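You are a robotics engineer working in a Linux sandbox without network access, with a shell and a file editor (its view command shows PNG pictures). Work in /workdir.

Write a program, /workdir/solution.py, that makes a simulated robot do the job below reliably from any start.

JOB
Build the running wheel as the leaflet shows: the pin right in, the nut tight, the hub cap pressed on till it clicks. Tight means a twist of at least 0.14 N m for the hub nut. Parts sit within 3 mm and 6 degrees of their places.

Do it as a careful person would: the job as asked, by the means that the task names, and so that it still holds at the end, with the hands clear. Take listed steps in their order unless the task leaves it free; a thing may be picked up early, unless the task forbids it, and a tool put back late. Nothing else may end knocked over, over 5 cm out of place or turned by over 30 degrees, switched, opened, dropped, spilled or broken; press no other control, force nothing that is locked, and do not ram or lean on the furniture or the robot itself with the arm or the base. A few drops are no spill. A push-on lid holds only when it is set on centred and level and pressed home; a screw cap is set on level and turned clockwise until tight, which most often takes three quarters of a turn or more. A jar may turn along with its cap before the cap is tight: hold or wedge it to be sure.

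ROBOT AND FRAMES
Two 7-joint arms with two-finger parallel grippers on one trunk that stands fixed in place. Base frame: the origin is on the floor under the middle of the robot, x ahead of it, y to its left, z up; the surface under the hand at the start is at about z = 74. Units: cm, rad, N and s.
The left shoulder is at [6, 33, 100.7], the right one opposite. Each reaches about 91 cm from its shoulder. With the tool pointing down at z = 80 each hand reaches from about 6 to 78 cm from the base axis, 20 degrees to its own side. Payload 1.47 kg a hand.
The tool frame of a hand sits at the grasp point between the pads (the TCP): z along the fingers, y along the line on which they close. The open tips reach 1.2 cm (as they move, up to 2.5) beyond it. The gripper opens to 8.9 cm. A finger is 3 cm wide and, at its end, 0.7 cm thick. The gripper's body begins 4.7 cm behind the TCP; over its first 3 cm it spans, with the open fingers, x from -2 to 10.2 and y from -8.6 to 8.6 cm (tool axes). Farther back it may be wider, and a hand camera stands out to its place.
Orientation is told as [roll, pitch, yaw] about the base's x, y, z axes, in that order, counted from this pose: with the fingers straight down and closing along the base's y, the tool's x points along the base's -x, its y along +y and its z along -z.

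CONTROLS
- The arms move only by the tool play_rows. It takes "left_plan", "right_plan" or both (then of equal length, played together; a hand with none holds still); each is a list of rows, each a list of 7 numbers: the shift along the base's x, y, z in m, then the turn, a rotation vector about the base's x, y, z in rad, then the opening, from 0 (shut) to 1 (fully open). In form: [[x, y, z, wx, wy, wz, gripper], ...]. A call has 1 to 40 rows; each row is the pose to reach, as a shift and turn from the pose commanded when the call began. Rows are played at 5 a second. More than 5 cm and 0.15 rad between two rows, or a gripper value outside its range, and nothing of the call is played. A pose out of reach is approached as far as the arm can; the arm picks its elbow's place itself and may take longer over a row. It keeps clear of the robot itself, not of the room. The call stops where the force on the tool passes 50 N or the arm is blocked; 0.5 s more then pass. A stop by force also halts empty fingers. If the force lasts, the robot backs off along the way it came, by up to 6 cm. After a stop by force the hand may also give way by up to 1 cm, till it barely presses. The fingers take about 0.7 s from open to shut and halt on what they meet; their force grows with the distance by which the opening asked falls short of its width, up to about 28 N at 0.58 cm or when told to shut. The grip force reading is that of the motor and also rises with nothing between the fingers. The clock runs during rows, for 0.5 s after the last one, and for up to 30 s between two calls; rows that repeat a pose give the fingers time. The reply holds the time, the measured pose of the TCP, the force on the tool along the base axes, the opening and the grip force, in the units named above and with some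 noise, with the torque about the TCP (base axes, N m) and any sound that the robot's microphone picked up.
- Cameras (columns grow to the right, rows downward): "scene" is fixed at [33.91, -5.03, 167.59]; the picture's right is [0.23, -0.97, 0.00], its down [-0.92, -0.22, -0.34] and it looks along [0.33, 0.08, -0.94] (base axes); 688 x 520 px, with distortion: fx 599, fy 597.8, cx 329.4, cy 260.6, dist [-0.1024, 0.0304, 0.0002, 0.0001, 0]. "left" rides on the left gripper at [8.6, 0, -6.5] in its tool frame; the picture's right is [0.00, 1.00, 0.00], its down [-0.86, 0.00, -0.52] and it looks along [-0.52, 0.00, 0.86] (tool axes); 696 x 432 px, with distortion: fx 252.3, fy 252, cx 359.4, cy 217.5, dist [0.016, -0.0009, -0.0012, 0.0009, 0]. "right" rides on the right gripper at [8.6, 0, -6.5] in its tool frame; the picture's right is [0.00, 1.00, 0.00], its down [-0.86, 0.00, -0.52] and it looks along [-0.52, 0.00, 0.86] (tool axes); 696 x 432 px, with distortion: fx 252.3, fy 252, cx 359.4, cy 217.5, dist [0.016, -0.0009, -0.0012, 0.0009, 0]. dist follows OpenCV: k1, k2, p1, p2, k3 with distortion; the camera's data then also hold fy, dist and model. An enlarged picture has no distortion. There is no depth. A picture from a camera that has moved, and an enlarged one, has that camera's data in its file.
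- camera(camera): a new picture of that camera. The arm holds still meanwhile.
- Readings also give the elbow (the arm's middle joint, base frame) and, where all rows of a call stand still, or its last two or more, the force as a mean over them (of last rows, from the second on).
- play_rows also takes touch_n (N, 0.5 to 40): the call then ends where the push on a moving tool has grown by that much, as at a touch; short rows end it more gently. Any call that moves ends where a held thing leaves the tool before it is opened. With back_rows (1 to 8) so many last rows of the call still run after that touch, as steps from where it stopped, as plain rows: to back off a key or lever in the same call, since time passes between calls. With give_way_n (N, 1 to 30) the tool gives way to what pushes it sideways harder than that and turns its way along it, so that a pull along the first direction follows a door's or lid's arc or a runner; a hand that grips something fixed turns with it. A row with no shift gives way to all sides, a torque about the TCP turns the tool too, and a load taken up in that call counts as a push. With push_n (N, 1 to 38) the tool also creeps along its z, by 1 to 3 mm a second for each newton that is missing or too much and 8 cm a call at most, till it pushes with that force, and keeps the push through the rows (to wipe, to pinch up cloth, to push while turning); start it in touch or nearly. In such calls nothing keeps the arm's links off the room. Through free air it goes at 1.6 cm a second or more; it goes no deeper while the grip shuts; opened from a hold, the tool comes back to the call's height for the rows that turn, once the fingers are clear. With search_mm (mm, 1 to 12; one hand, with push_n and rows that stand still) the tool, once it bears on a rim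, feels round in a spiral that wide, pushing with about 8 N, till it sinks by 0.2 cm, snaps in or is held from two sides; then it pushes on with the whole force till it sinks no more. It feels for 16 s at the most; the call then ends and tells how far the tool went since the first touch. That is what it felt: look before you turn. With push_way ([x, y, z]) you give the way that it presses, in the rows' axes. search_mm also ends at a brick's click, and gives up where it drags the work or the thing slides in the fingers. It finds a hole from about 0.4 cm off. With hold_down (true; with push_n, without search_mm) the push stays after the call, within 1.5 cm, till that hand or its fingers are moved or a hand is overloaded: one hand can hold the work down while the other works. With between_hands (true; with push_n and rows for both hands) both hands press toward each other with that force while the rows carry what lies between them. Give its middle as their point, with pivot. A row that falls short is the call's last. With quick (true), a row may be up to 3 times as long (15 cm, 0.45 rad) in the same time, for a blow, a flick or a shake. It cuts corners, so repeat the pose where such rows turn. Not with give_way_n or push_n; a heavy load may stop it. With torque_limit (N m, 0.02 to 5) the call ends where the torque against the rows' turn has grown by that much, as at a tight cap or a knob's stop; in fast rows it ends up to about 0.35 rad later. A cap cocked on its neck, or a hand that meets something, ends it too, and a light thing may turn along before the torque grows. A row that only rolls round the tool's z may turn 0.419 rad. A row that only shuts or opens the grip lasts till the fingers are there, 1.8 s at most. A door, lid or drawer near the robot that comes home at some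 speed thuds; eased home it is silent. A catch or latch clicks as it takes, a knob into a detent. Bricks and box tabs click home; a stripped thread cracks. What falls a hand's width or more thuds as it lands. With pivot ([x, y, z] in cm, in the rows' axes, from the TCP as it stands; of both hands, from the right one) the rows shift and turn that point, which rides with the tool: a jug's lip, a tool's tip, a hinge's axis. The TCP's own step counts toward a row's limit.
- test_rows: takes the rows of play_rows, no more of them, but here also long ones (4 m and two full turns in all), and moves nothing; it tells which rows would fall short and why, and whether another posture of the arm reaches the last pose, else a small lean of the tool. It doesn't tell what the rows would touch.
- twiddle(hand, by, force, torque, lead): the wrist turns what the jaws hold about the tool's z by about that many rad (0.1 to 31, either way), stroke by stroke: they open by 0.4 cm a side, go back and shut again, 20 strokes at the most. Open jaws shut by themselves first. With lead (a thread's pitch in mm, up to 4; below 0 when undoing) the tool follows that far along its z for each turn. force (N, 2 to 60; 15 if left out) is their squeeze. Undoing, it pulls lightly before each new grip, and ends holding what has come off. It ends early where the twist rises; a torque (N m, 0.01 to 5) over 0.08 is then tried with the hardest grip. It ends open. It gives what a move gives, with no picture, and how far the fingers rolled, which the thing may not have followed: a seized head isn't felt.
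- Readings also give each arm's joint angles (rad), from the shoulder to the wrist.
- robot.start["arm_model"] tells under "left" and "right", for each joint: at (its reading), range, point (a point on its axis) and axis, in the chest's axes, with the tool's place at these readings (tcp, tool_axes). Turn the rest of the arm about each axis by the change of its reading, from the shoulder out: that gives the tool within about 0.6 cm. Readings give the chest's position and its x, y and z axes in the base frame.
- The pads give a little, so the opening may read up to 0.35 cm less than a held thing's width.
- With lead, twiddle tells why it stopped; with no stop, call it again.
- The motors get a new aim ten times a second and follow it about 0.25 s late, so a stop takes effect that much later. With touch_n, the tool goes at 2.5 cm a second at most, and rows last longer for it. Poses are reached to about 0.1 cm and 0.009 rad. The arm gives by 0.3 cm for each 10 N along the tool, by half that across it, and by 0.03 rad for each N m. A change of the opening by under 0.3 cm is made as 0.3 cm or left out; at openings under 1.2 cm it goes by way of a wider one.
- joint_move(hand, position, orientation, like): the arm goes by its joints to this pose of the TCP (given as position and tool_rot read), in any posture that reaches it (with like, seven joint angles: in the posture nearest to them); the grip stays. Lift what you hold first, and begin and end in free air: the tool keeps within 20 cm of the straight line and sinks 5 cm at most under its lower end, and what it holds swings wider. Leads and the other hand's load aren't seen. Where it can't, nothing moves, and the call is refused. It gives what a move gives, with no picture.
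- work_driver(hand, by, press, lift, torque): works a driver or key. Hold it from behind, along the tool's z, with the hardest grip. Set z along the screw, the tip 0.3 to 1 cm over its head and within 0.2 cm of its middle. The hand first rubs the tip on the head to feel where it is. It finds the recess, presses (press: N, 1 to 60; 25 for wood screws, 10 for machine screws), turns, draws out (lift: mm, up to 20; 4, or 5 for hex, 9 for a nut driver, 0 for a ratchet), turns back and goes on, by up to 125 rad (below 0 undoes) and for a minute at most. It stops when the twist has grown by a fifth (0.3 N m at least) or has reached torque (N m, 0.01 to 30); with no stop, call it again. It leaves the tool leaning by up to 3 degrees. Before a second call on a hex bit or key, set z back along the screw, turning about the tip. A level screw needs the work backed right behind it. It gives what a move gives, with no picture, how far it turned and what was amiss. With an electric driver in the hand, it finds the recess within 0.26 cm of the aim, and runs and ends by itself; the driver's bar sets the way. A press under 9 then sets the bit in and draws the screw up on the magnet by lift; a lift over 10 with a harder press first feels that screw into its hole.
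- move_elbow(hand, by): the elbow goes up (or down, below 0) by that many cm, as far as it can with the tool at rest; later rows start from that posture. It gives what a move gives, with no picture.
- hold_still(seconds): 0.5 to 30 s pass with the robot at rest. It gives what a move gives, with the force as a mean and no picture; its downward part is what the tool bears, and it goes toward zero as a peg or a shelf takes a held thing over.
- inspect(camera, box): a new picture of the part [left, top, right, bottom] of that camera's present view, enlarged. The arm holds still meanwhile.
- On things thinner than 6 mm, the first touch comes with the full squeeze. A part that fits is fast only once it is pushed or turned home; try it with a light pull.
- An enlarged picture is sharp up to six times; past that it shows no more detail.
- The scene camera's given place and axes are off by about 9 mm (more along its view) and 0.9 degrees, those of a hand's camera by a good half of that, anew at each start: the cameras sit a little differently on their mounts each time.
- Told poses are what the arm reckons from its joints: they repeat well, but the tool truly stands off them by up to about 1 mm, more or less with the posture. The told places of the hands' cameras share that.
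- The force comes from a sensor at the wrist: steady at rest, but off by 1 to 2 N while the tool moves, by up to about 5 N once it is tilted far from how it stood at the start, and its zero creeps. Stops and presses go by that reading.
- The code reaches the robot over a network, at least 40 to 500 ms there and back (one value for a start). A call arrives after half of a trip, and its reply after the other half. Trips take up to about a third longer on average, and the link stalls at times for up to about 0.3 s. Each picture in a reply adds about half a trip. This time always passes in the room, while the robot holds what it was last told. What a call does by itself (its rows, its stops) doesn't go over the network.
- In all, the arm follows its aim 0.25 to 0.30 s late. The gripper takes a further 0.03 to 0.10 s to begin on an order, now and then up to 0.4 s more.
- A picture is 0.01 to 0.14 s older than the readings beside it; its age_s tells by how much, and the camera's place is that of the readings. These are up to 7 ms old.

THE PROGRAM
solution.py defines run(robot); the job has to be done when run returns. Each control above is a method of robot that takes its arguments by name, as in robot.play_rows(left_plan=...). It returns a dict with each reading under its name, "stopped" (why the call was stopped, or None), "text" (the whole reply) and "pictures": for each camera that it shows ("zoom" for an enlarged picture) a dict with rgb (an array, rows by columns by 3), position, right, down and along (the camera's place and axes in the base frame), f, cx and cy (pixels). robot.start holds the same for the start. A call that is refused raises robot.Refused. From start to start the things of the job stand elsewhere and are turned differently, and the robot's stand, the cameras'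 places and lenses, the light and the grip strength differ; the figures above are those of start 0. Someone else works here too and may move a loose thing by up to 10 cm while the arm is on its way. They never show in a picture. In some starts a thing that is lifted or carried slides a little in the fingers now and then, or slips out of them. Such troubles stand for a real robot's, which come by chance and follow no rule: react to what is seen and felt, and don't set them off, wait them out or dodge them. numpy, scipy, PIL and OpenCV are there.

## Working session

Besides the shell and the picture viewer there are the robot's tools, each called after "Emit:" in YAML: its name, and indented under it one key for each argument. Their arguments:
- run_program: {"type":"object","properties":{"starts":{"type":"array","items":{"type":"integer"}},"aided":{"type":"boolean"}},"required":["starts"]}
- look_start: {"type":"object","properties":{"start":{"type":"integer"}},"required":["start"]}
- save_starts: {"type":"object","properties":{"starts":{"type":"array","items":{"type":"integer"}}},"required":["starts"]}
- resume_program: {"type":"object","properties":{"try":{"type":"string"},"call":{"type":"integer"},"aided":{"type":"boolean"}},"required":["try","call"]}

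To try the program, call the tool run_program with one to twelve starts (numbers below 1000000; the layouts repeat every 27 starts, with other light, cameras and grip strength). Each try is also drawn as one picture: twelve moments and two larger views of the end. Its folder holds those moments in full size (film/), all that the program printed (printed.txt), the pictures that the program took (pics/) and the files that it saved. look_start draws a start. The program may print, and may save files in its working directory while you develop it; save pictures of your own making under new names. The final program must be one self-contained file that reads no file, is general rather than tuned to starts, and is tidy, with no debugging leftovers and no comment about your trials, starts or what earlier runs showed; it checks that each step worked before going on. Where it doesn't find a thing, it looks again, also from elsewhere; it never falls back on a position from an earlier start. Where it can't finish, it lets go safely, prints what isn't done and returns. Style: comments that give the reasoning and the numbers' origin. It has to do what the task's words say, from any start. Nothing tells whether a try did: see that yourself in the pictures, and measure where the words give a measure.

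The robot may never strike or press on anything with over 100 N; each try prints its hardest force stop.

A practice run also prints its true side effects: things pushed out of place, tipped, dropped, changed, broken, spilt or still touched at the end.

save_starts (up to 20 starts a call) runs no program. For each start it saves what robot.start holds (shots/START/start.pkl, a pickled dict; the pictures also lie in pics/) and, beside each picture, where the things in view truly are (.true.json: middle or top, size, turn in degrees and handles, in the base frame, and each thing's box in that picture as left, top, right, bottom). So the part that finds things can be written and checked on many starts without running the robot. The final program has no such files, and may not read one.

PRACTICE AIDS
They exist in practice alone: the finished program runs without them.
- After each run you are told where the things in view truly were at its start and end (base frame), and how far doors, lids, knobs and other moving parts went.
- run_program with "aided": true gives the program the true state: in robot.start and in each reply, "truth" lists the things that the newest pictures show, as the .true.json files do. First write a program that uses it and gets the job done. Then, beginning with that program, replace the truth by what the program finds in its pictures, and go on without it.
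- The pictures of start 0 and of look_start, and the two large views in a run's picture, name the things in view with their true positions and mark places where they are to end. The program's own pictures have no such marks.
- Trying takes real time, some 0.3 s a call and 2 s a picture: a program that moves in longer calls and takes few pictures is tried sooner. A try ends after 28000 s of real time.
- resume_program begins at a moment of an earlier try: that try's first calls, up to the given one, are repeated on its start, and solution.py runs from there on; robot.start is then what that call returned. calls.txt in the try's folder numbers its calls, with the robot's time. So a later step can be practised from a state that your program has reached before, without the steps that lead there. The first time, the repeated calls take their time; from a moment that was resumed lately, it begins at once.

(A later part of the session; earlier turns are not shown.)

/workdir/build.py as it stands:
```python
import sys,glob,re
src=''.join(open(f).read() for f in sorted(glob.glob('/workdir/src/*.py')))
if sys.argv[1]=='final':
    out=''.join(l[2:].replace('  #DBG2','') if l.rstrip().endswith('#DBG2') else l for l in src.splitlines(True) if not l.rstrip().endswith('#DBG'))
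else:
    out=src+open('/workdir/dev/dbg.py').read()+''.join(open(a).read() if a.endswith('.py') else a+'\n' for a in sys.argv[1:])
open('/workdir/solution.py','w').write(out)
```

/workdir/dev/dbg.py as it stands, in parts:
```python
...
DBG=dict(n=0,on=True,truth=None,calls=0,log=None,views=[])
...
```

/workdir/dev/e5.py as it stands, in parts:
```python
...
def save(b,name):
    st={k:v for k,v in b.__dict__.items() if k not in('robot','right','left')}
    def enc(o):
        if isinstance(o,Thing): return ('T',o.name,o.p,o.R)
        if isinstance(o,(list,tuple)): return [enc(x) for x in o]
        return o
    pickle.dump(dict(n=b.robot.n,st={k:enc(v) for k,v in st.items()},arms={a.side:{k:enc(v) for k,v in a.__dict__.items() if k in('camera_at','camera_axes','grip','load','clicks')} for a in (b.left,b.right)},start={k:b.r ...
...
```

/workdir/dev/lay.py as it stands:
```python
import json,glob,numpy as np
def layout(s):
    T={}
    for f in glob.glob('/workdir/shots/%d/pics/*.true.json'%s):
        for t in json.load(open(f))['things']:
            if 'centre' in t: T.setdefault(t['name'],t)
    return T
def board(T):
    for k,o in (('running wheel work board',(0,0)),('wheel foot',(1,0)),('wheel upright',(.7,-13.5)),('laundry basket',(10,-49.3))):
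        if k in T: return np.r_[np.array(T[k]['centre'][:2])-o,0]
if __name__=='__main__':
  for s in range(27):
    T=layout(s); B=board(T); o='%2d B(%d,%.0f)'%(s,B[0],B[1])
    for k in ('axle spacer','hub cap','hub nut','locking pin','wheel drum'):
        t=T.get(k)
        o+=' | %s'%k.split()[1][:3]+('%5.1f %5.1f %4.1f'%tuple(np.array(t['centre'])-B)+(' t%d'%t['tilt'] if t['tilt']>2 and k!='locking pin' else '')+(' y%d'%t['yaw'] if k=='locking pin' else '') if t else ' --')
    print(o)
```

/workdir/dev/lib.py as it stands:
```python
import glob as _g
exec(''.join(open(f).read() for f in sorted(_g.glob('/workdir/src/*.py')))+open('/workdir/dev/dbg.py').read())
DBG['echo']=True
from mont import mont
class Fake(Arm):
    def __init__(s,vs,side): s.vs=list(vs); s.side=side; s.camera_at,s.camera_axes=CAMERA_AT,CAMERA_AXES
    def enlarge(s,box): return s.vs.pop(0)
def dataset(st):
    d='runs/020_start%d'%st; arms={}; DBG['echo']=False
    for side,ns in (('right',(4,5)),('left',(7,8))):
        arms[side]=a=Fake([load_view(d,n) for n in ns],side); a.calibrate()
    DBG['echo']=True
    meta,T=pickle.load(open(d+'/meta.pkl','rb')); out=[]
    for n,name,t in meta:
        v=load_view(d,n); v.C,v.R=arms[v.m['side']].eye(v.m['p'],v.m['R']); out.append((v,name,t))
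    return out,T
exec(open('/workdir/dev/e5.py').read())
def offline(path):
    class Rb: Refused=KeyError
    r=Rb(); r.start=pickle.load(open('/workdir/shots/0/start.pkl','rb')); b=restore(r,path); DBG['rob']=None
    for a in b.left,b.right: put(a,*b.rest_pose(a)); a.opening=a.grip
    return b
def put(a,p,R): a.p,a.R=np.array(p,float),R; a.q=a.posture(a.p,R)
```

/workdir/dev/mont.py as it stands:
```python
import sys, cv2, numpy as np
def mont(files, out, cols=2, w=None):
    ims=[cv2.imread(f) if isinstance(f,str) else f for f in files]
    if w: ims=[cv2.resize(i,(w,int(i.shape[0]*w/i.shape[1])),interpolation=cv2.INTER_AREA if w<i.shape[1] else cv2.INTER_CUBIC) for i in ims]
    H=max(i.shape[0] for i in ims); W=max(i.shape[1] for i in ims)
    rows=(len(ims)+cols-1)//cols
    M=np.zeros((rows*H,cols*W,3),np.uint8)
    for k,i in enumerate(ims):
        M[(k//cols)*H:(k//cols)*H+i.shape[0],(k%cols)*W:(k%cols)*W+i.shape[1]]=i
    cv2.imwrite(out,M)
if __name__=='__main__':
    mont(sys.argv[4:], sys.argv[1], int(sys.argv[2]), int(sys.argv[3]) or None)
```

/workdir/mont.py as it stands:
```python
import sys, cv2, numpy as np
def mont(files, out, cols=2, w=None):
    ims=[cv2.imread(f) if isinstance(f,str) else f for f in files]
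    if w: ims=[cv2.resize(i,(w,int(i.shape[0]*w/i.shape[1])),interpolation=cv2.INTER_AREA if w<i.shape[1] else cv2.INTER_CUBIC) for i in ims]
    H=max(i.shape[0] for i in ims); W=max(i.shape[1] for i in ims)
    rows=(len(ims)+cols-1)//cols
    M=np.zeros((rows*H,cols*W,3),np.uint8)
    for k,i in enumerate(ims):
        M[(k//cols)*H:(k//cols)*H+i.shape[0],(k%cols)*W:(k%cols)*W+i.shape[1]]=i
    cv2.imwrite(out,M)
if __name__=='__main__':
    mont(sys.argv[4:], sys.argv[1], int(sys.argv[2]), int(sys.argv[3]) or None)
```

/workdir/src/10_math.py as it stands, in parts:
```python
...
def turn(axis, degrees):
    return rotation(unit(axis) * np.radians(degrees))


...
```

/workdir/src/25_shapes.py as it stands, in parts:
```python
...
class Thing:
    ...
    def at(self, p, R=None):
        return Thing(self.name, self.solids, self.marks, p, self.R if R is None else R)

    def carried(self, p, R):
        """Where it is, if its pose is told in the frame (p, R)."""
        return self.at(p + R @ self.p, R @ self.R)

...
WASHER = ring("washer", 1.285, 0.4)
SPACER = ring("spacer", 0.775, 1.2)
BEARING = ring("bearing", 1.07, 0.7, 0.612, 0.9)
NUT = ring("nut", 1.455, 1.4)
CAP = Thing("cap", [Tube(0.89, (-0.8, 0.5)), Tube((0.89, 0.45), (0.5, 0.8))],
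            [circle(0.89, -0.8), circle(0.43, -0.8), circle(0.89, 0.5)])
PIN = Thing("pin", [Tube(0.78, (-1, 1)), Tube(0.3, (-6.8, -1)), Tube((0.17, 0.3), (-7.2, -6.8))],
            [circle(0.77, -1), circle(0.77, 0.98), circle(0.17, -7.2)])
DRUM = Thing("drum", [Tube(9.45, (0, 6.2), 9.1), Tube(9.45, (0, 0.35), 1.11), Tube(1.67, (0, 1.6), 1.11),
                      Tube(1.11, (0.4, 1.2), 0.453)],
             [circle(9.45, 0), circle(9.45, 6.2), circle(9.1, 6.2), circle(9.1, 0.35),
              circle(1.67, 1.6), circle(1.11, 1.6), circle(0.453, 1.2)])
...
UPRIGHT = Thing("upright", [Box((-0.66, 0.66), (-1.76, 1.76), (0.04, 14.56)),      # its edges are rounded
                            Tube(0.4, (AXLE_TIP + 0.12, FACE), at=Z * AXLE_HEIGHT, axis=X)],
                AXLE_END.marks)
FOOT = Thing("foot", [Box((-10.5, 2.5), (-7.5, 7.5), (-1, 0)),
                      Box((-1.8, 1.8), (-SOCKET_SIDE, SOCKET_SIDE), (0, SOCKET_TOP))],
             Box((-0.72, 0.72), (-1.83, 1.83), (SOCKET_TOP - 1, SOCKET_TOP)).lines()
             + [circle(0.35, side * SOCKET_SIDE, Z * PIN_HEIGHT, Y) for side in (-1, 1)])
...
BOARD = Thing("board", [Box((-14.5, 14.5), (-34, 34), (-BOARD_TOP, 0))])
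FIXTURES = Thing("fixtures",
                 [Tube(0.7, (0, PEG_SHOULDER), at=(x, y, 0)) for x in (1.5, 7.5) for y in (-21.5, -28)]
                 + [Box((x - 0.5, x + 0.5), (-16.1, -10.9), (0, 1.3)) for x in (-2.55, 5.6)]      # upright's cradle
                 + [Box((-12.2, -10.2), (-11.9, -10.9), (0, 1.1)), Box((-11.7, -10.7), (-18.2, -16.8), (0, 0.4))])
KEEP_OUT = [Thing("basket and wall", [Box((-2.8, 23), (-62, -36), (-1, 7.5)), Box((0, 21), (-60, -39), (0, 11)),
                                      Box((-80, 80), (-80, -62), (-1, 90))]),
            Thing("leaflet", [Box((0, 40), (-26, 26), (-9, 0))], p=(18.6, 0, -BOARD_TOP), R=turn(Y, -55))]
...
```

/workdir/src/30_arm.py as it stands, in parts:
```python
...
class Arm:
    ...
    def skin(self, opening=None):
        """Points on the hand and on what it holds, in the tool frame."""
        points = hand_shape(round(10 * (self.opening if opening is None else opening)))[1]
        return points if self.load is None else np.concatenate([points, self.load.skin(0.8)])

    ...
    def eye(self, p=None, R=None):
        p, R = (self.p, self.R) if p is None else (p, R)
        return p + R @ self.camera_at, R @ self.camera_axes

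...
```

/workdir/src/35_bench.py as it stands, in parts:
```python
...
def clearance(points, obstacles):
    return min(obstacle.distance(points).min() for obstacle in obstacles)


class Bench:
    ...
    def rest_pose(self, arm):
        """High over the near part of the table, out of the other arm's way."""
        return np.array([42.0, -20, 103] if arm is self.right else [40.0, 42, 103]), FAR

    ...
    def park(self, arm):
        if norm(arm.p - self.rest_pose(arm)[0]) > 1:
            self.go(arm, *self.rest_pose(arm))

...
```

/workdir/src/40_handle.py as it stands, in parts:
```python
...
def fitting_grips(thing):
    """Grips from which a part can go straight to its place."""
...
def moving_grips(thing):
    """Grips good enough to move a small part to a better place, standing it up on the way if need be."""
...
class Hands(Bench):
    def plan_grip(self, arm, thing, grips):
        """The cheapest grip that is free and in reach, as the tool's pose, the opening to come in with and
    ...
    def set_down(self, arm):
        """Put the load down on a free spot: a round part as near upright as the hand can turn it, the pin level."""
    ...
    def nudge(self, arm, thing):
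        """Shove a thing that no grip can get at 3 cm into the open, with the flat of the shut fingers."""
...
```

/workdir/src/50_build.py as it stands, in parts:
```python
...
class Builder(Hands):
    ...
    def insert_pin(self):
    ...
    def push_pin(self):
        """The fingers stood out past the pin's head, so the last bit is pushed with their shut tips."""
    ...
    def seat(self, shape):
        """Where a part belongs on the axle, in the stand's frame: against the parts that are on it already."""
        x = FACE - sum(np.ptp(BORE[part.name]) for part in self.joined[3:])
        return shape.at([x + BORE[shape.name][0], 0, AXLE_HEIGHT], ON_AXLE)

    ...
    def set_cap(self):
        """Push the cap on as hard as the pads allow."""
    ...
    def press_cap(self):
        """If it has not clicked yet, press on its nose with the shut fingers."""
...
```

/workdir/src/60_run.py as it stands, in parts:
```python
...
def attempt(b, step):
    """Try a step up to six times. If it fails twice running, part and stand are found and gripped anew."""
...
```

```bash
cd /workdir && cat dev/t7.py | head -50; python3 -c "
import sys; sys.path.insert(0,'dev')
from lay import *
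for s in (0,7,13):
    T=layout(s); print(T['locking pin'])
print(list(T))
"; grep -h 'examine pin' runs/034_*/log.txt | head -20
```

```text
import sys,re,glob,pickle
sys.path.insert(0,'/workdir/dev')
from lib import *
R=pickle.load(open('/tmp/t5.pkl','rb'))
DBG['echo']=False
for name,r0,h,marks in (('spacer',.795,1.2,()),('bearing',1.09,.7,(.612,.9))):
  C=[c for c,o in R if c[3]==name and c[0][14:17]>='034' and c[5]==0][:7]
  for dr,dh in ((0,0),(.02,.03),(.035,.06)):
    th0=ring(name,r0+dr,h+dh,*marks); o=[]
    for d,a,b,_,p,t in C:
        views=[load_view(d,a),load_view(d,b)]
        th,sh=th0.at(p).fit(views,[1,1,1,.3,.3,.3],[],sweep=[.8]*3); o.append((sh,th.p[2]))
    print(name,dr,dh,np.array(o).T.round(2).tolist())
S={'washer':ring('washer',1.33,.46),'nut':ring('nut',1.5,1.46),'spacer':ring('spacer',.83,1.26),'bearing':ring('bearing',1.13,.76,.612,.9)}
for d in sorted(glob.glob('runs/034*')):
    for m in re.finditer(r'\[(\d+)\] load (\w+) \[([^\]]*)\].*share ([\d.]+)',open(d+'/log.txt').read()):
        if m[2] not in S: continue
        v=load_view(d,int(m[1])); p,Rt=v.m['p'],v.m['R']; old=[t for t in v.screens if t.name==m[2]][0]
        if Rt[2,2]>-.9: continue
        th=S[m[2]].at(p+Rt@np.array(m[3].split(),float),old.R); ray=unit(th.p-v.C); ax=frame(Rt[:,1],ray)
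        f,sh=th.fit([v],[.1,.1,.6,1,4,.3],axes=ax,sweep=[0,0,.6])
        print(d[-7:],m[1],m[2],m[4],'-> %.2f'%sh,(f.p-th.p)@ax)
{'name': 'locking pin', 'centre': [47.1, -11.9, 74.6], 'size': [8.2, 1.6, 1.6], 'yaw': -93.0, 'tilt': 5, 'foot_top_z': [73.5, 75.7], 'box': [364, 390, 416, 411]}
{'name': 'locking pin', 'centre': [54.5, -16.6, 75.4], 'size': [8.2, 1.6, 1.6], 'yaw': -33.0, 'tilt': 8, 'foot_top_z': [74.0, 76.7], 'box': [364, 366, 413, 396]}
{'name': 'locking pin', 'centre': [49.1, -2.9, 75.4], 'size': [8.2, 1.6, 1.6], 'yaw': -51.0, 'tilt': 9, 'foot_top_z': [74.0, 76.8], 'box': [381, 332, 414, 383]}
['wheel upright', 'locking pin', 'nylon washer', 'axle spacer', 'ball bearing', 'wheel drum', 'hub nut', 'hub cap', 'wheel foot', 'running wheel work board', 'blue t-shirt', 'laundry basket']
[110] examine pin [ 46.89 -15.03  74.86] tilt 86.0 yaw -91.9 share 0.66 err [-0.1  -0.04  0.05] (true tilt 5 yaw -93.0)
[117] examine pin [ 46.89 -15.05  74.94] tilt 84.8 yaw -91.9 share 0.63 err [-0.11 -0.07  0.06] (true tilt 5 yaw -93.0)
[124] examine pin [ 46.9  -15.08  74.93] tilt 82.2 yaw -92.6 share 0.73 err [-0.06 -0.12 -0.09] (true tilt 5 yaw -93.0)
[131] examine pin [ 46.89 -15.08  74.89] tilt 82.1 yaw -92.6 share 0.73 err [-0.08 -0.11 -0.13] (true tilt 5 yaw -93.0)
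[138] examine pin [ 46.9  -15.06  74.9 ] tilt 85.6 yaw -91.9 share 0.63 err [-0.1  -0.07  0.06] (true tilt 5 yaw -93.0)
[79] examine pin [47.15 -6.61 74.9 ] tilt 85.5 yaw -68.4 share 0.75 err [ 0.01 -0.04  0.06] (true tilt 5 yaw -69.0)
[103] examine pin [39.97 -4.64 74.82] tilt 84.8 yaw -0.1 share 0.90 err [-0.02 -0.03 -0.06] (true tilt 5 yaw 0.0)
[103] examine pin [ 47.02 -15.1   74.92] tilt 94.8 yaw -108.6 share 0.79 err [ 0.11 -0.18  0.08] (true tilt 23 yaw -108.0)
[125] examine pin [40.21 -5.02 74.87] tilt 84.3 yaw -180.0 share 0.84 err [ 0.09 -0.12 -0.04] (true tilt 23 yaw -180.0)
[85] examine pin [46.4  -9.15 74.87] tilt 97.1 yaw -140.4 share 0.71 err [-0.03 -0.09 -0.05] (true tilt 7 yaw -141.0)
[118] examine pin [46.74 -8.92 74.86] tilt 78.4 yaw 29.2 share 0.24 err [ 2.99  1.2  -0.36] (true tilt 64 yaw -149.0)
[128] examine pin [ 38.38 -13.29  74.93] tilt 84.4 yaw -149.2 share 0.89 err [-0.07 -0.11  0.03] (true tilt 64 yaw -149.0)
[150] examine pin [40.04 -5.17 74.86] tilt 85.8 yaw -178.6 share 0.68 err [-0.07 -0.1   0.03] (true tilt 46 yaw -179.0)
[95] examine pin [ 53.95 -14.52  75.78] tilt 83.4 yaw -106.8 share 0.70 err [-0.06  0.03 -0.08] (true tilt 5 yaw -107.0)
[82] examine pin [ 57.   -18.3   75.81] tilt 82.3 yaw -32.7 share 0.71 err [-0.09 -0.04 -0.  ] (true tilt 8 yaw -33.0)
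```

```bash
cd /workdir && cat > dev/t9.py <<'E'
import sys; sys.path.insert(0,'/workdir/dev')
from lib import *
from lay import layout, board
DBG['echo']=False
out=[]
def dbg(*a): out.append(a)
import lib; lib.dbg=dbg
class Rb: Refused=KeyError
def world(s):
    r=Rb(); r.start=pickle.load(open('/workdir/shots/0/start.pkl','rb')); b=Builder(r)
    for a in b.left,b.right: put(a,*b.rest_pose(a))
    T=layout(s); B=board(T)+[0,0,74.9]; b.board=BOARD.at(B); b.fixed+=[b.board]+[t.carried(B,np.eye(3)) for t in [FIXTURES]+KEEP_OUT]
    b.stand=FOOT.at(B+[5,0,1]); b.joined=[FOOT,UPRIGHT]
    for k,sh in (('hub nut',NUT),('hub cap',CAP),('axle spacer',SPACER)):
        if k in T: b.things.append(sh.at(T[k]['centre']))
    b.things+=[WASHER.at(B+[1.5,-21.5,1]),WASHER.at(B+[1.5,-28,1]),BEARING.at(B+[7.5,-21.5,1.15]),BEARING.at(B+[7.5,-28,1.15])]
    t=T['locking pin']; c=np.array(t['centre']); best=None
    for slope in range(-20,21):
      for dz in np.arange(-.3,.8,.03):
        R=turn(Z,t['yaw'])@turn(Y,90-slope); pin=PIN.at(c+3.1*R[:,2]+dz*Z,R)
        if clearance(pin.skin(.3),b.fixed[:3])>-.02:
            if best is None or dz<best[0]-1e-6: best=dz,slope,pin
            break
    b.things.append(best[2]); return b,best
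if __name__=='__main__':
  for s in range(27):
    b,(dz,slope,pin)=world(s); a=b.right; out.clear(); t0=time.time()
    f=b.plan_grip(a,pin,fitting_grips(pin)); m=f or b.plan_grip(a,pin,list(moving_grips(pin)))
    print(s,'slope',slope,'dz %.2f'%dz,pin.p,'fit' if f else 'move' if m else 'NUDGE',[o[-4:] for o in out],'%.1f'%(time.time()-t0))
E
python3 dev/t9.py
```

```text
0 slope 4 dz 0.03 [ 46.94 -14.99  74.85] NUDGE [] 0.6
1 slope -2 dz 0.06 [51.8  -9.4  76.05] fit [('depth', 0.4, 'gap', 1.4)] 0.0
2 slope 0 dz -0.03 [ 53.71 -14.96  75.67] move [('depth', 0.5, 'gap', 1.4)] 0.2
3 slope -2 dz 0.06 [51.8  -4.4  76.05] fit [('depth', 0.4, 'gap', 1.4)] 0.0
4 slope -2 dz 0.06 [ 51.8  -14.4   76.05] fit [('depth', 0.4, 'gap', 1.4)] 0.0
5 slope 4 dz 0.03 [47.11 -6.59 74.85] move [('depth', 0.3, 'gap', 1.4)] 0.3
6 slope 4 dz 0.03 [51.4  -4.71 74.85] move [('depth', 0.3, 'gap', 1.4)] 0.3
7 slope 8 dz -0.03 [ 57.07 -18.27  75.8 ] fit [('depth', 0.25, 'gap', 1.4)] 0.0
8 slope -5 dz 0.03 [ 46.1  -12.53  74.86] fit [('depth', 0, 'gap', 1.4)] 0.1
9 slope 4 dz 0.03 [ 54.09 -10.99  75.75] fit [('depth', 0.1, 'gap', 1.4)] 0.1
10 slope -4 dz -0.03 [46.64 -6.73 74.85] fit [('depth', 0, 'gap', 0.7)] 0.3
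11 slope 7 dz -0.00 [58.28 -7.6  75.78] fit [('depth', 0.25, 'gap', 1.4)] 0.1
12 slope -5 dz -0.03 [46.81 -2.45 74.9 ] fit [('depth', 0, 'gap', 0.7)] 0.3
13 slope 9 dz -0.06 [51.03 -5.28 75.82] fit [('depth', 0.1, 'gap', 1.4)] 0.1
14 slope -4 dz -0.03 [ 46.94 -14.94  74.85] move [('depth', 0.2, 'gap', 1.4)] 0.3
15 slope 0 dz -0.12 [46.39 -9.05 75.18] fit [('depth', 0.4, 'gap', 1.4)] 0.0
16 slope 6 dz -0.03 [ 59.28 -13.75  75.79] fit [('depth', 0.25, 'gap', 1.4)] 0.1
17 slope 4 dz 0.03 [44.4  -8.44 74.85] fit [('depth', 0.1, 'gap', 1.4)] 0.1
18 slope 4 dz 0.03 [47.05 -2.59 74.85] NUDGE [] 0.7
19 slope 4 dz 0.03 [ 45.86 -14.84  74.85] fit [('depth', 0.1, 'gap', 0.7)] 0.3
20 slope 13 dz -0.03 [ 55.38 -10.38  75.87] fit [('depth', 0.4, 'gap', 1.4)] 0.0
21 slope 4 dz 0.03 [51.05 -5.39 74.85] fit [('depth', 0.1, 'gap', 0.7)] 0.3
22 slope 4 dz 0.03 [49.89 -9.92 74.85] fit [('depth', 0.1, 'gap', 1.4)] 0.1
23 slope -4 dz -0.03 [51.89  1.01 74.85] move [('depth', 0.2, 'gap', 1.4)] 0.4
24 slope 4 dz 0.03 [ 45.61 -11.5   74.85] fit [('depth', 0.1, 'gap', 0.7)] 0.3
25 slope 4 dz 0.03 [ 45.76 -10.85  74.85] fit [('depth', 0.1, 'gap', 1.4)] 0.1
26 slope 4 dz 0.03 [ 54.   -14.56  75.75] fit [('depth', 0.1, 'gap', 1.4)] 0.1
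```

```bash
cd /workdir && cat > /tmp/n.py <<'E'
import sys; sys.path.insert(0,'/workdir/dev')
from t9 import *
import t9
for s in 0,18:
    b,(dz,slope,pin)=world(s); a=b.right; out.clear()
    def stop(*a,**k): raise ZeroDivisionError
    a.jaws=stop
    try: b.nudge(a,pin)
    except ZeroDivisionError: print(s,out)
    except Trouble as e: print(s,e)
E
python3 /tmp/n.py
```

```text
0 [('nudge', 'pin', 180, 0.3)]
18 [('nudge', 'pin', 180, 0.3)]
```

```bash
cd /workdir && cat > dev/e8.py <<'E'
_leaflet=leaflet
def leaflet(b):
    s=_leaflet(b)
    return s
def work(b,first=0):
    try:
        attempt(b,b.survey); attempt(b,b.raise_upright); save(b,'s1')
        def pin():
            if len(b.joined)<3: b.insert_pin()
            b.push_pin()
        attempt(b,pin); save(b,'s2')
        for sh in WASHER,SPACER,BEARING,DRUM,BEARING,WASHER,NUT: b.joined.append(b.seat(sh))
        def cap():
            if len(b.joined)<11: b.set_cap()
            b.press_cap()
        attempt(b,cap); save(b,'s3')
    except Trouble as t: print('Stopped',t)
    finally:
        for action in b.recover, lambda: b.right.load and b.set_down(b.right), lambda: b.park(b.right), b.let_go:
            with contextlib.suppress(Trouble, b.robot.Refused):
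                action()
E
python3 build.py dev/e5.py dev/e8.py && python3 -c "import solution"
```

```text
(no output)
```

Emit:
run_program:
  starts: [27,32,42,3,18,8]
  aided: true

```text
start 27: the program ran to its end; ended at 463 s after 349 calls; force stops 0; side effects: none; picture: runs/035_start27/film.png
truly, at the start (base frame, cm): wheel upright middle [63.7, -4.2, 79.8], turned -90.0 degrees; locking pin middle [47.1, -11.9, 74.6], turned -93.0 degrees; nylon washer middle [70.5, -12.2, 75.9], turned -90.0 degrees; nylon washer middle [70.5, -18.7, 75.9], turned -90.0 degrees; axle spacer middle [73.9, 11.4, 75.5], turned -72.0 degrees; ball bearing middle [64.5, -12.2, 76.0], turned -90.0 degrees; ball bearing middle [64.5, -18.7, 76.0], turned -90.0 degrees; wheel drum middle [64.1, 28.3, 78.0], turned -91.0 degrees; hub nut middle [57.0, -24.4, 75.6], turned -70.0 degrees; hub cap middle [48.8, -19.9, 75.7], turned 75.0 degrees; running wheel work board middle [63.0, 9.3, 75.1], turned -90.0 degrees; wheel foot middle [64.0, 9.3, 77.1], turned -90.0 degrees; blue t-shirt middle [73.2, -38.7, 77.5], its own corners (two of the hem, then the upper outer ends) [[65.5, -39.4, 74.5], [72.7, -38.5, 74.5], [78.3, -48.8, 74.5], [67.8, -31.2, 74.5]], the middle of its top edge [81.8, -41.1, 74.9], 20% lying open; laundry basket middle [73.0, -40.0, 78.0], turned -90.0 degrees
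truly, at the end (base frame, cm): wheel upright middle [66.2, 10.3, 83.2], turned -94.0 degrees; locking pin middle [69.4, 8.9, 77.7], turned -94.0 degrees; nylon washer middle [70.7, -12.2, 75.9], turned -90.0 degrees; nylon washer middle [70.7, -18.7, 75.9], turned -90.0 degrees; axle spacer middle [42.8, -4.7, 74.6], turned -87.0 degrees; ball bearing middle [64.7, -12.2, 76.0], turned -90.0 degrees; ball bearing middle [64.7, -18.7, 76.0], turned -90.0 degrees; wheel drum middle [64.3, 28.3, 78.0], turned -91.0 degrees; hub nut middle [57.2, -24.4, 75.6], turned -70.0 degrees; hub cap middle [62.3, 10.6, 88.4], turned 86.0 degrees; blue t-shirt middle [73.2, -38.7, 77.5], its own corners (two of the hem, then the upper outer ends) [[65.5, -39.4, 74.5], [72.7, -38.5, 74.5], [78.3, -48.8, 74.5], [67.8, -31.2, 74.5]], the middle of its top edge [81.8, -41.1, 74.9], 20% lying open
Stopped the cap did not click

start 32: the program ran to its end; ended at 760 s after 521 calls; force stops 0; side effects: none; picture: runs/035_start32/film.png
truly, at the start (base frame, cm): wheel upright middle [63.7, -4.2, 79.8], turned -90.0 degrees; locking pin middle [46.0, -3.7, 74.6], turned -69.0 degrees; nylon washer middle [70.5, -12.2, 75.9], turned -90.0 degrees; nylon washer middle [70.5, -18.7, 75.9], turned -90.0 degrees; axle spacer middle [59.5, -9.4, 75.5], turned -85.0 degrees; ball bearing middle [64.5, -12.2, 76.0], turned -90.0 degrees; ball bearing middle [64.5, -18.7, 76.0], turned -90.0 degrees; wheel drum middle [59.3, 31.0, 78.0], turned 89.0 degrees; hub nut middle [60.3, -20.9, 75.6], turned -16.0 degrees; hub cap middle [45.2, -21.5, 74.8], turned -89.0 degrees; blue t-shirt middle [73.2, -38.7, 77.5], its own corners (two of the hem, then the upper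 outer ends) [[65.5, -39.4, 74.5], [72.7, -38.5, 74.5], [78.3, -48.8, 74.5], [67.8, -31.2, 74.5]], the middle of its top edge [81.8, -41.1, 74.9], 20% lying open; laundry basket middle [73.0, -40.0, 78.0], turned -90.0 degrees; running wheel work board middle [63.0, 9.3, 75.1], turned -90.0 degrees; wheel foot middle [64.0, 9.3, 77.1], turned -90.0 degrees
truly, at the end (base frame, cm): wheel upright middle [66.0, 10.4, 83.2], turned -94.0 degrees; locking pin middle [69.2, 8.9, 77.7], turned -94.0 degrees; nylon washer middle [70.7, -12.2, 75.9], turned -90.0 degrees; nylon washer middle [70.7, -18.7, 75.9], turned -90.0 degrees; axle spacer middle [59.7, -9.4, 75.5], turned -85.0 degrees; ball bearing middle [64.7, -12.2, 76.0], turned -90.0 degrees; ball bearing middle [64.7, -18.7, 76.0], turned -90.0 degrees; wheel drum middle [59.5, 31.0, 78.0], turned 89.0 degrees; hub nut middle [60.5, -20.9, 75.6], turned -16.0 degrees; hub cap middle [62.1, 10.6, 88.4], turned -94.0 degrees; blue t-shirt middle [73.2, -38.7, 77.5], its own corners (two of the hem, then the upper outer ends) [[65.5, -39.4, 74.5], [72.7, -38.5, 74.5], [78.3, -48.8, 74.5], [67.8, -31.2, 74.5]], the middle of its top edge [81.8, -41.1, 74.9], 20% lying open
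Stopped the cap did not click

start 42: the program ran to its end; ended at 653 s after 437 calls; force stops 0; side effects: none; picture: runs/035_start42/film.png
truly, at the start (base frame, cm): wheel upright middle [63.7, -4.2, 79.8], turned -90.0 degrees; locking pin middle [48.8, -7.1, 75.3], turned -141.0 degrees; nylon washer middle [70.5, -12.2, 75.9], turned -90.0 degrees; nylon washer middle [70.5, -18.7, 75.9], turned -90.0 degrees; axle spacer middle [79.3, 4.2, 74.8], turned 96.0 degrees; ball bearing middle [64.5, -12.2, 76.0], turned -90.0 degrees; ball bearing middle [64.5, -18.7, 76.0], turned -90.0 degrees; wheel drum middle [63.5, 28.4, 78.0], turned 93.0 degrees; hub nut middle [56.3, -14.5, 75.6], turned -115.0 degrees; hub cap middle [50.9, -25.9, 74.9], turned 8.0 degrees; running wheel work board middle [63.0, 9.3, 75.1], turned -90.0 degrees; wheel foot middle [64.0, 9.3, 77.1], turned -90.0 degrees
truly, at the end (base frame, cm): wheel upright middle [66.5, 10.3, 83.2], turned -96.0 degrees; locking pin middle [69.7, 8.7, 77.7], turned -95.0 degrees; nylon washer middle [70.7, -12.2, 75.9], turned -90.0 degrees; nylon washer middle [70.7, -18.7, 75.9], turned -90.0 degrees; axle spacer middle [79.3, 4.2, 74.8], turned 96.0 degrees; ball bearing middle [64.7, -12.2, 76.0], turned -90.0 degrees; ball bearing middle [64.7, -18.7, 76.0], turned -90.0 degrees; wheel drum middle [63.8, 28.4, 78.0], turned 93.0 degrees; hub nut middle [56.5, -14.5, 75.6], turned -115.0 degrees; hub cap middle [62.7, 10.6, 88.4], turned -99.0 degrees; blue t-shirt middle [73.2, -38.7, 77.5], its own corners (two of the hem, then the upper outer ends) [[65.5, -39.4, 74.5], [72.7, -38.5, 74.5], [78.3, -48.8, 74.5], [67.8, -31.2, 74.5]], the middle of its top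 edge [81.8, -41.1, 74.9], 20% lying open
Stopped the cap did not click

start 3: the program ran to its end; ended at 185 s after 111 calls; force stops 0; side effects: none; picture: runs/035_start3/film.png
truly, at the start (base frame, cm): wheel upright middle [63.7, 0.8, 79.8], turned -90.0 degrees; locking pin middle [51.8, -1.3, 76.1], turned -90.0 degrees; nylon washer middle [70.5, -7.2, 75.9], turned -90.0 degrees; nylon washer middle [70.5, -13.7, 75.9], turned -90.0 degrees; axle spacer middle [77.0, -2.7, 75.5], turned -7.0 degrees; ball bearing middle [64.5, -7.2, 76.0], turned -90.0 degrees; ball bearing middle [64.5, -13.7, 76.0], turned -90.0 degrees; wheel drum middle [58.6, 35.4, 78.0], turned -162.0 degrees; hub nut middle [58.6, -11.3, 75.6], turned 40.0 degrees; hub cap middle [46.0, -11.9, 74.8], turned -150.0 degrees; blue t-shirt middle [73.3, -33.7, 77.5], its own corners (two of the hem, then the upper outer ends) [[65.5, -34.4, 74.5], [72.7, -33.4, 74.5], [78.3, -43.8, 74.5], [67.9, -26.1, 74.5]], the middle of its top edge [81.8, -36.1, 74.9], 20% lying open; laundry basket middle [73.0, -35.0, 78.0], turned -90.0 degrees; running wheel work board middle [63.0, 14.3, 75.1], turned -90.0 degrees; wheel foot middle [64.0, 14.3, 77.1], turned -90.0 degrees
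truly, at the end (base frame, cm): wheel upright middle [63.7, 0.8, 79.8], turned -90.0 degrees; locking pin middle [51.8, -1.3, 76.1], turned -90.0 degrees; nylon washer middle [70.5, -7.2, 75.9], turned -90.0 degrees; nylon washer middle [70.5, -13.7, 75.9], turned -90.0 degrees; axle spacer middle [77.0, -2.7, 75.5], turned -7.0 degrees; ball bearing middle [64.5, -7.2, 76.0], turned -90.0 degrees; ball bearing middle [64.5, -13.7, 76.0], turned -90.0 degrees; wheel drum middle [58.6, 35.4, 78.0], turned -162.0 degrees; hub nut middle [58.6, -11.3, 75.6], turned 40.0 degrees; hub cap middle [46.0, -11.9, 74.8], turned -150.0 degrees; blue t-shirt middle [73.3, -33.7, 77.5], its own corners (two of the hem, then the upper outer ends) [[65.5, -34.4, 74.5], [72.7, -33.4, 74.5], [78.3, -43.8, 74.5], [67.9, -26.1, 74.5]], the middle of its top edge [81.8, -36.1, 74.9], 20% lying open; laundry basket middle [73.0, -35.0, 78.0], turned -90.0 degrees
Stopped the right arm was stopped on its way: stopped (right hand): the arm was blocked; the commanded pose is now the measured one

start 18: the program ran to its end; ended at 170 s after 107 calls; force stops 0; side effects: none; picture: runs/035_start18/film.png
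truly, at the start (base frame, cm): wheel upright middle [63.7, 0.8, 79.8], turned -90.0 degrees; locking pin middle [47.1, 0.5, 74.6], turned -91.0 degrees; nylon washer middle [70.5, -7.2, 75.9], turned -90.0 degrees; nylon washer middle [70.5, -13.7, 75.9], turned -90.0 degrees; axle spacer middle [75.4, 11.7, 75.5], turned 56.0 degrees; ball bearing middle [64.5, -7.2, 76.0], turned -90.0 degrees; ball bearing middle [64.5, -13.7, 76.0], turned -90.0 degrees; wheel drum middle [64.0, 35.8, 78.0], turned -90.0 degrees; hub nut middle [56.1, -15.6, 75.6], turned -62.0 degrees; hub cap middle [38.8, -10.8, 74.8], turned 163.0 degrees; wheel foot middle [64.0, 14.3, 77.1], turned -90.0 degrees; running wheel work board middle [63.0, 14.3, 75.1], turned -90.0 degrees
truly, at the end (base frame, cm): wheel upright middle [63.7, 0.8, 79.8], turned -90.0 degrees; locking pin middle [47.1, 0.5, 74.6], turned -91.0 degrees; nylon washer middle [70.5, -7.2, 75.9], turned -90.0 degrees; nylon washer middle [70.5, -13.7, 75.9], turned -90.0 degrees; axle spacer middle [75.4, 11.7, 75.5], turned 56.0 degrees; ball bearing middle [64.5, -7.2, 76.0], turned -90.0 degrees; ball bearing middle [64.5, -13.7, 76.0], turned -90.0 degrees; wheel drum middle [64.0, 35.8, 78.0], turned -90.0 degrees; hub nut middle [56.1, -15.6, 75.6], turned -62.0 degrees; hub cap middle [38.8, -10.8, 74.8], turned 163.0 degrees; blue t-shirt middle [73.3, -33.7, 77.5], its own corners (two of the hem, then the upper outer ends) [[65.5, -34.4, 74.5], [72.7, -33.4, 74.5], [78.3, -43.8, 74.5], [67.9, -26.1, 74.5]], the middle of its top edge [81.8, -36.1, 74.9], 20% lying open; laundry basket middle [73.0, -35.0, 78.0], turned -90.0 degrees
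Stopped the right arm was stopped on its way: stopped (right hand): the arm was blocked; the commanded pose is now the measured one

start 8: the program ran to its end; ended at 415 s after 289 calls; force stops 0; side effects: none; picture: runs/035_start8/film.png
truly, at the start (base frame, cm): wheel upright middle [63.7, -4.2, 79.8], turned -90.0 degrees; locking pin middle [48.0, -10.1, 75.1], turned -128.0 degrees; nylon washer middle [70.5, -12.2, 75.9], turned -90.0 degrees; nylon washer middle [70.5, -18.7, 75.9], turned -90.0 degrees; axle spacer middle [76.2, -6.1, 75.5], turned -71.0 degrees; ball bearing middle [64.5, -12.2, 76.0], turned -90.0 degrees; ball bearing middle [64.5, -18.7, 76.0], turned -90.0 degrees; wheel drum middle [59.2, 30.6, 78.0], turned -108.0 degrees; hub nut middle [55.5, -26.2, 74.7], turned 32.0 degrees; hub cap middle [40.9, -19.9, 74.8], turned -137.0 degrees; running wheel work board middle [63.0, 9.3, 75.1], turned -90.0 degrees; wheel foot middle [64.0, 9.3, 77.1], turned -90.0 degrees
truly, at the end (base frame, cm): wheel upright middle [66.4, 10.2, 83.2], turned -93.0 degrees; locking pin middle [69.6, 8.8, 77.7], turned -93.0 degrees; nylon washer middle [70.7, -12.1, 75.9], turned -90.0 degrees; nylon washer middle [70.7, -18.6, 75.9], turned -90.0 degrees; axle spacer middle [76.4, -6.0, 75.5], turned -71.0 degrees; ball bearing middle [64.7, -12.1, 76.0], turned -90.0 degrees; ball bearing middle [64.7, -18.6, 76.0], turned -90.0 degrees; wheel drum middle [59.4, 30.7, 78.0], turned -108.0 degrees; hub nut middle [55.5, -26.2, 74.7], turned 32.0 degrees; hub cap middle [62.6, 10.4, 88.4], turned -91.0 degrees; blue t-shirt middle [73.3, -38.7, 77.5], its own corners (two of the hem, then the upper outer ends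) [[65.5, -39.4, 74.5], [72.7, -38.4, 74.5], [78.3, -48.8, 74.5], [67.9, -31.1, 74.5]], the middle of its top edge [81.8, -41.1, 74.9], 20% lying open
Stopped the cap did not click
```

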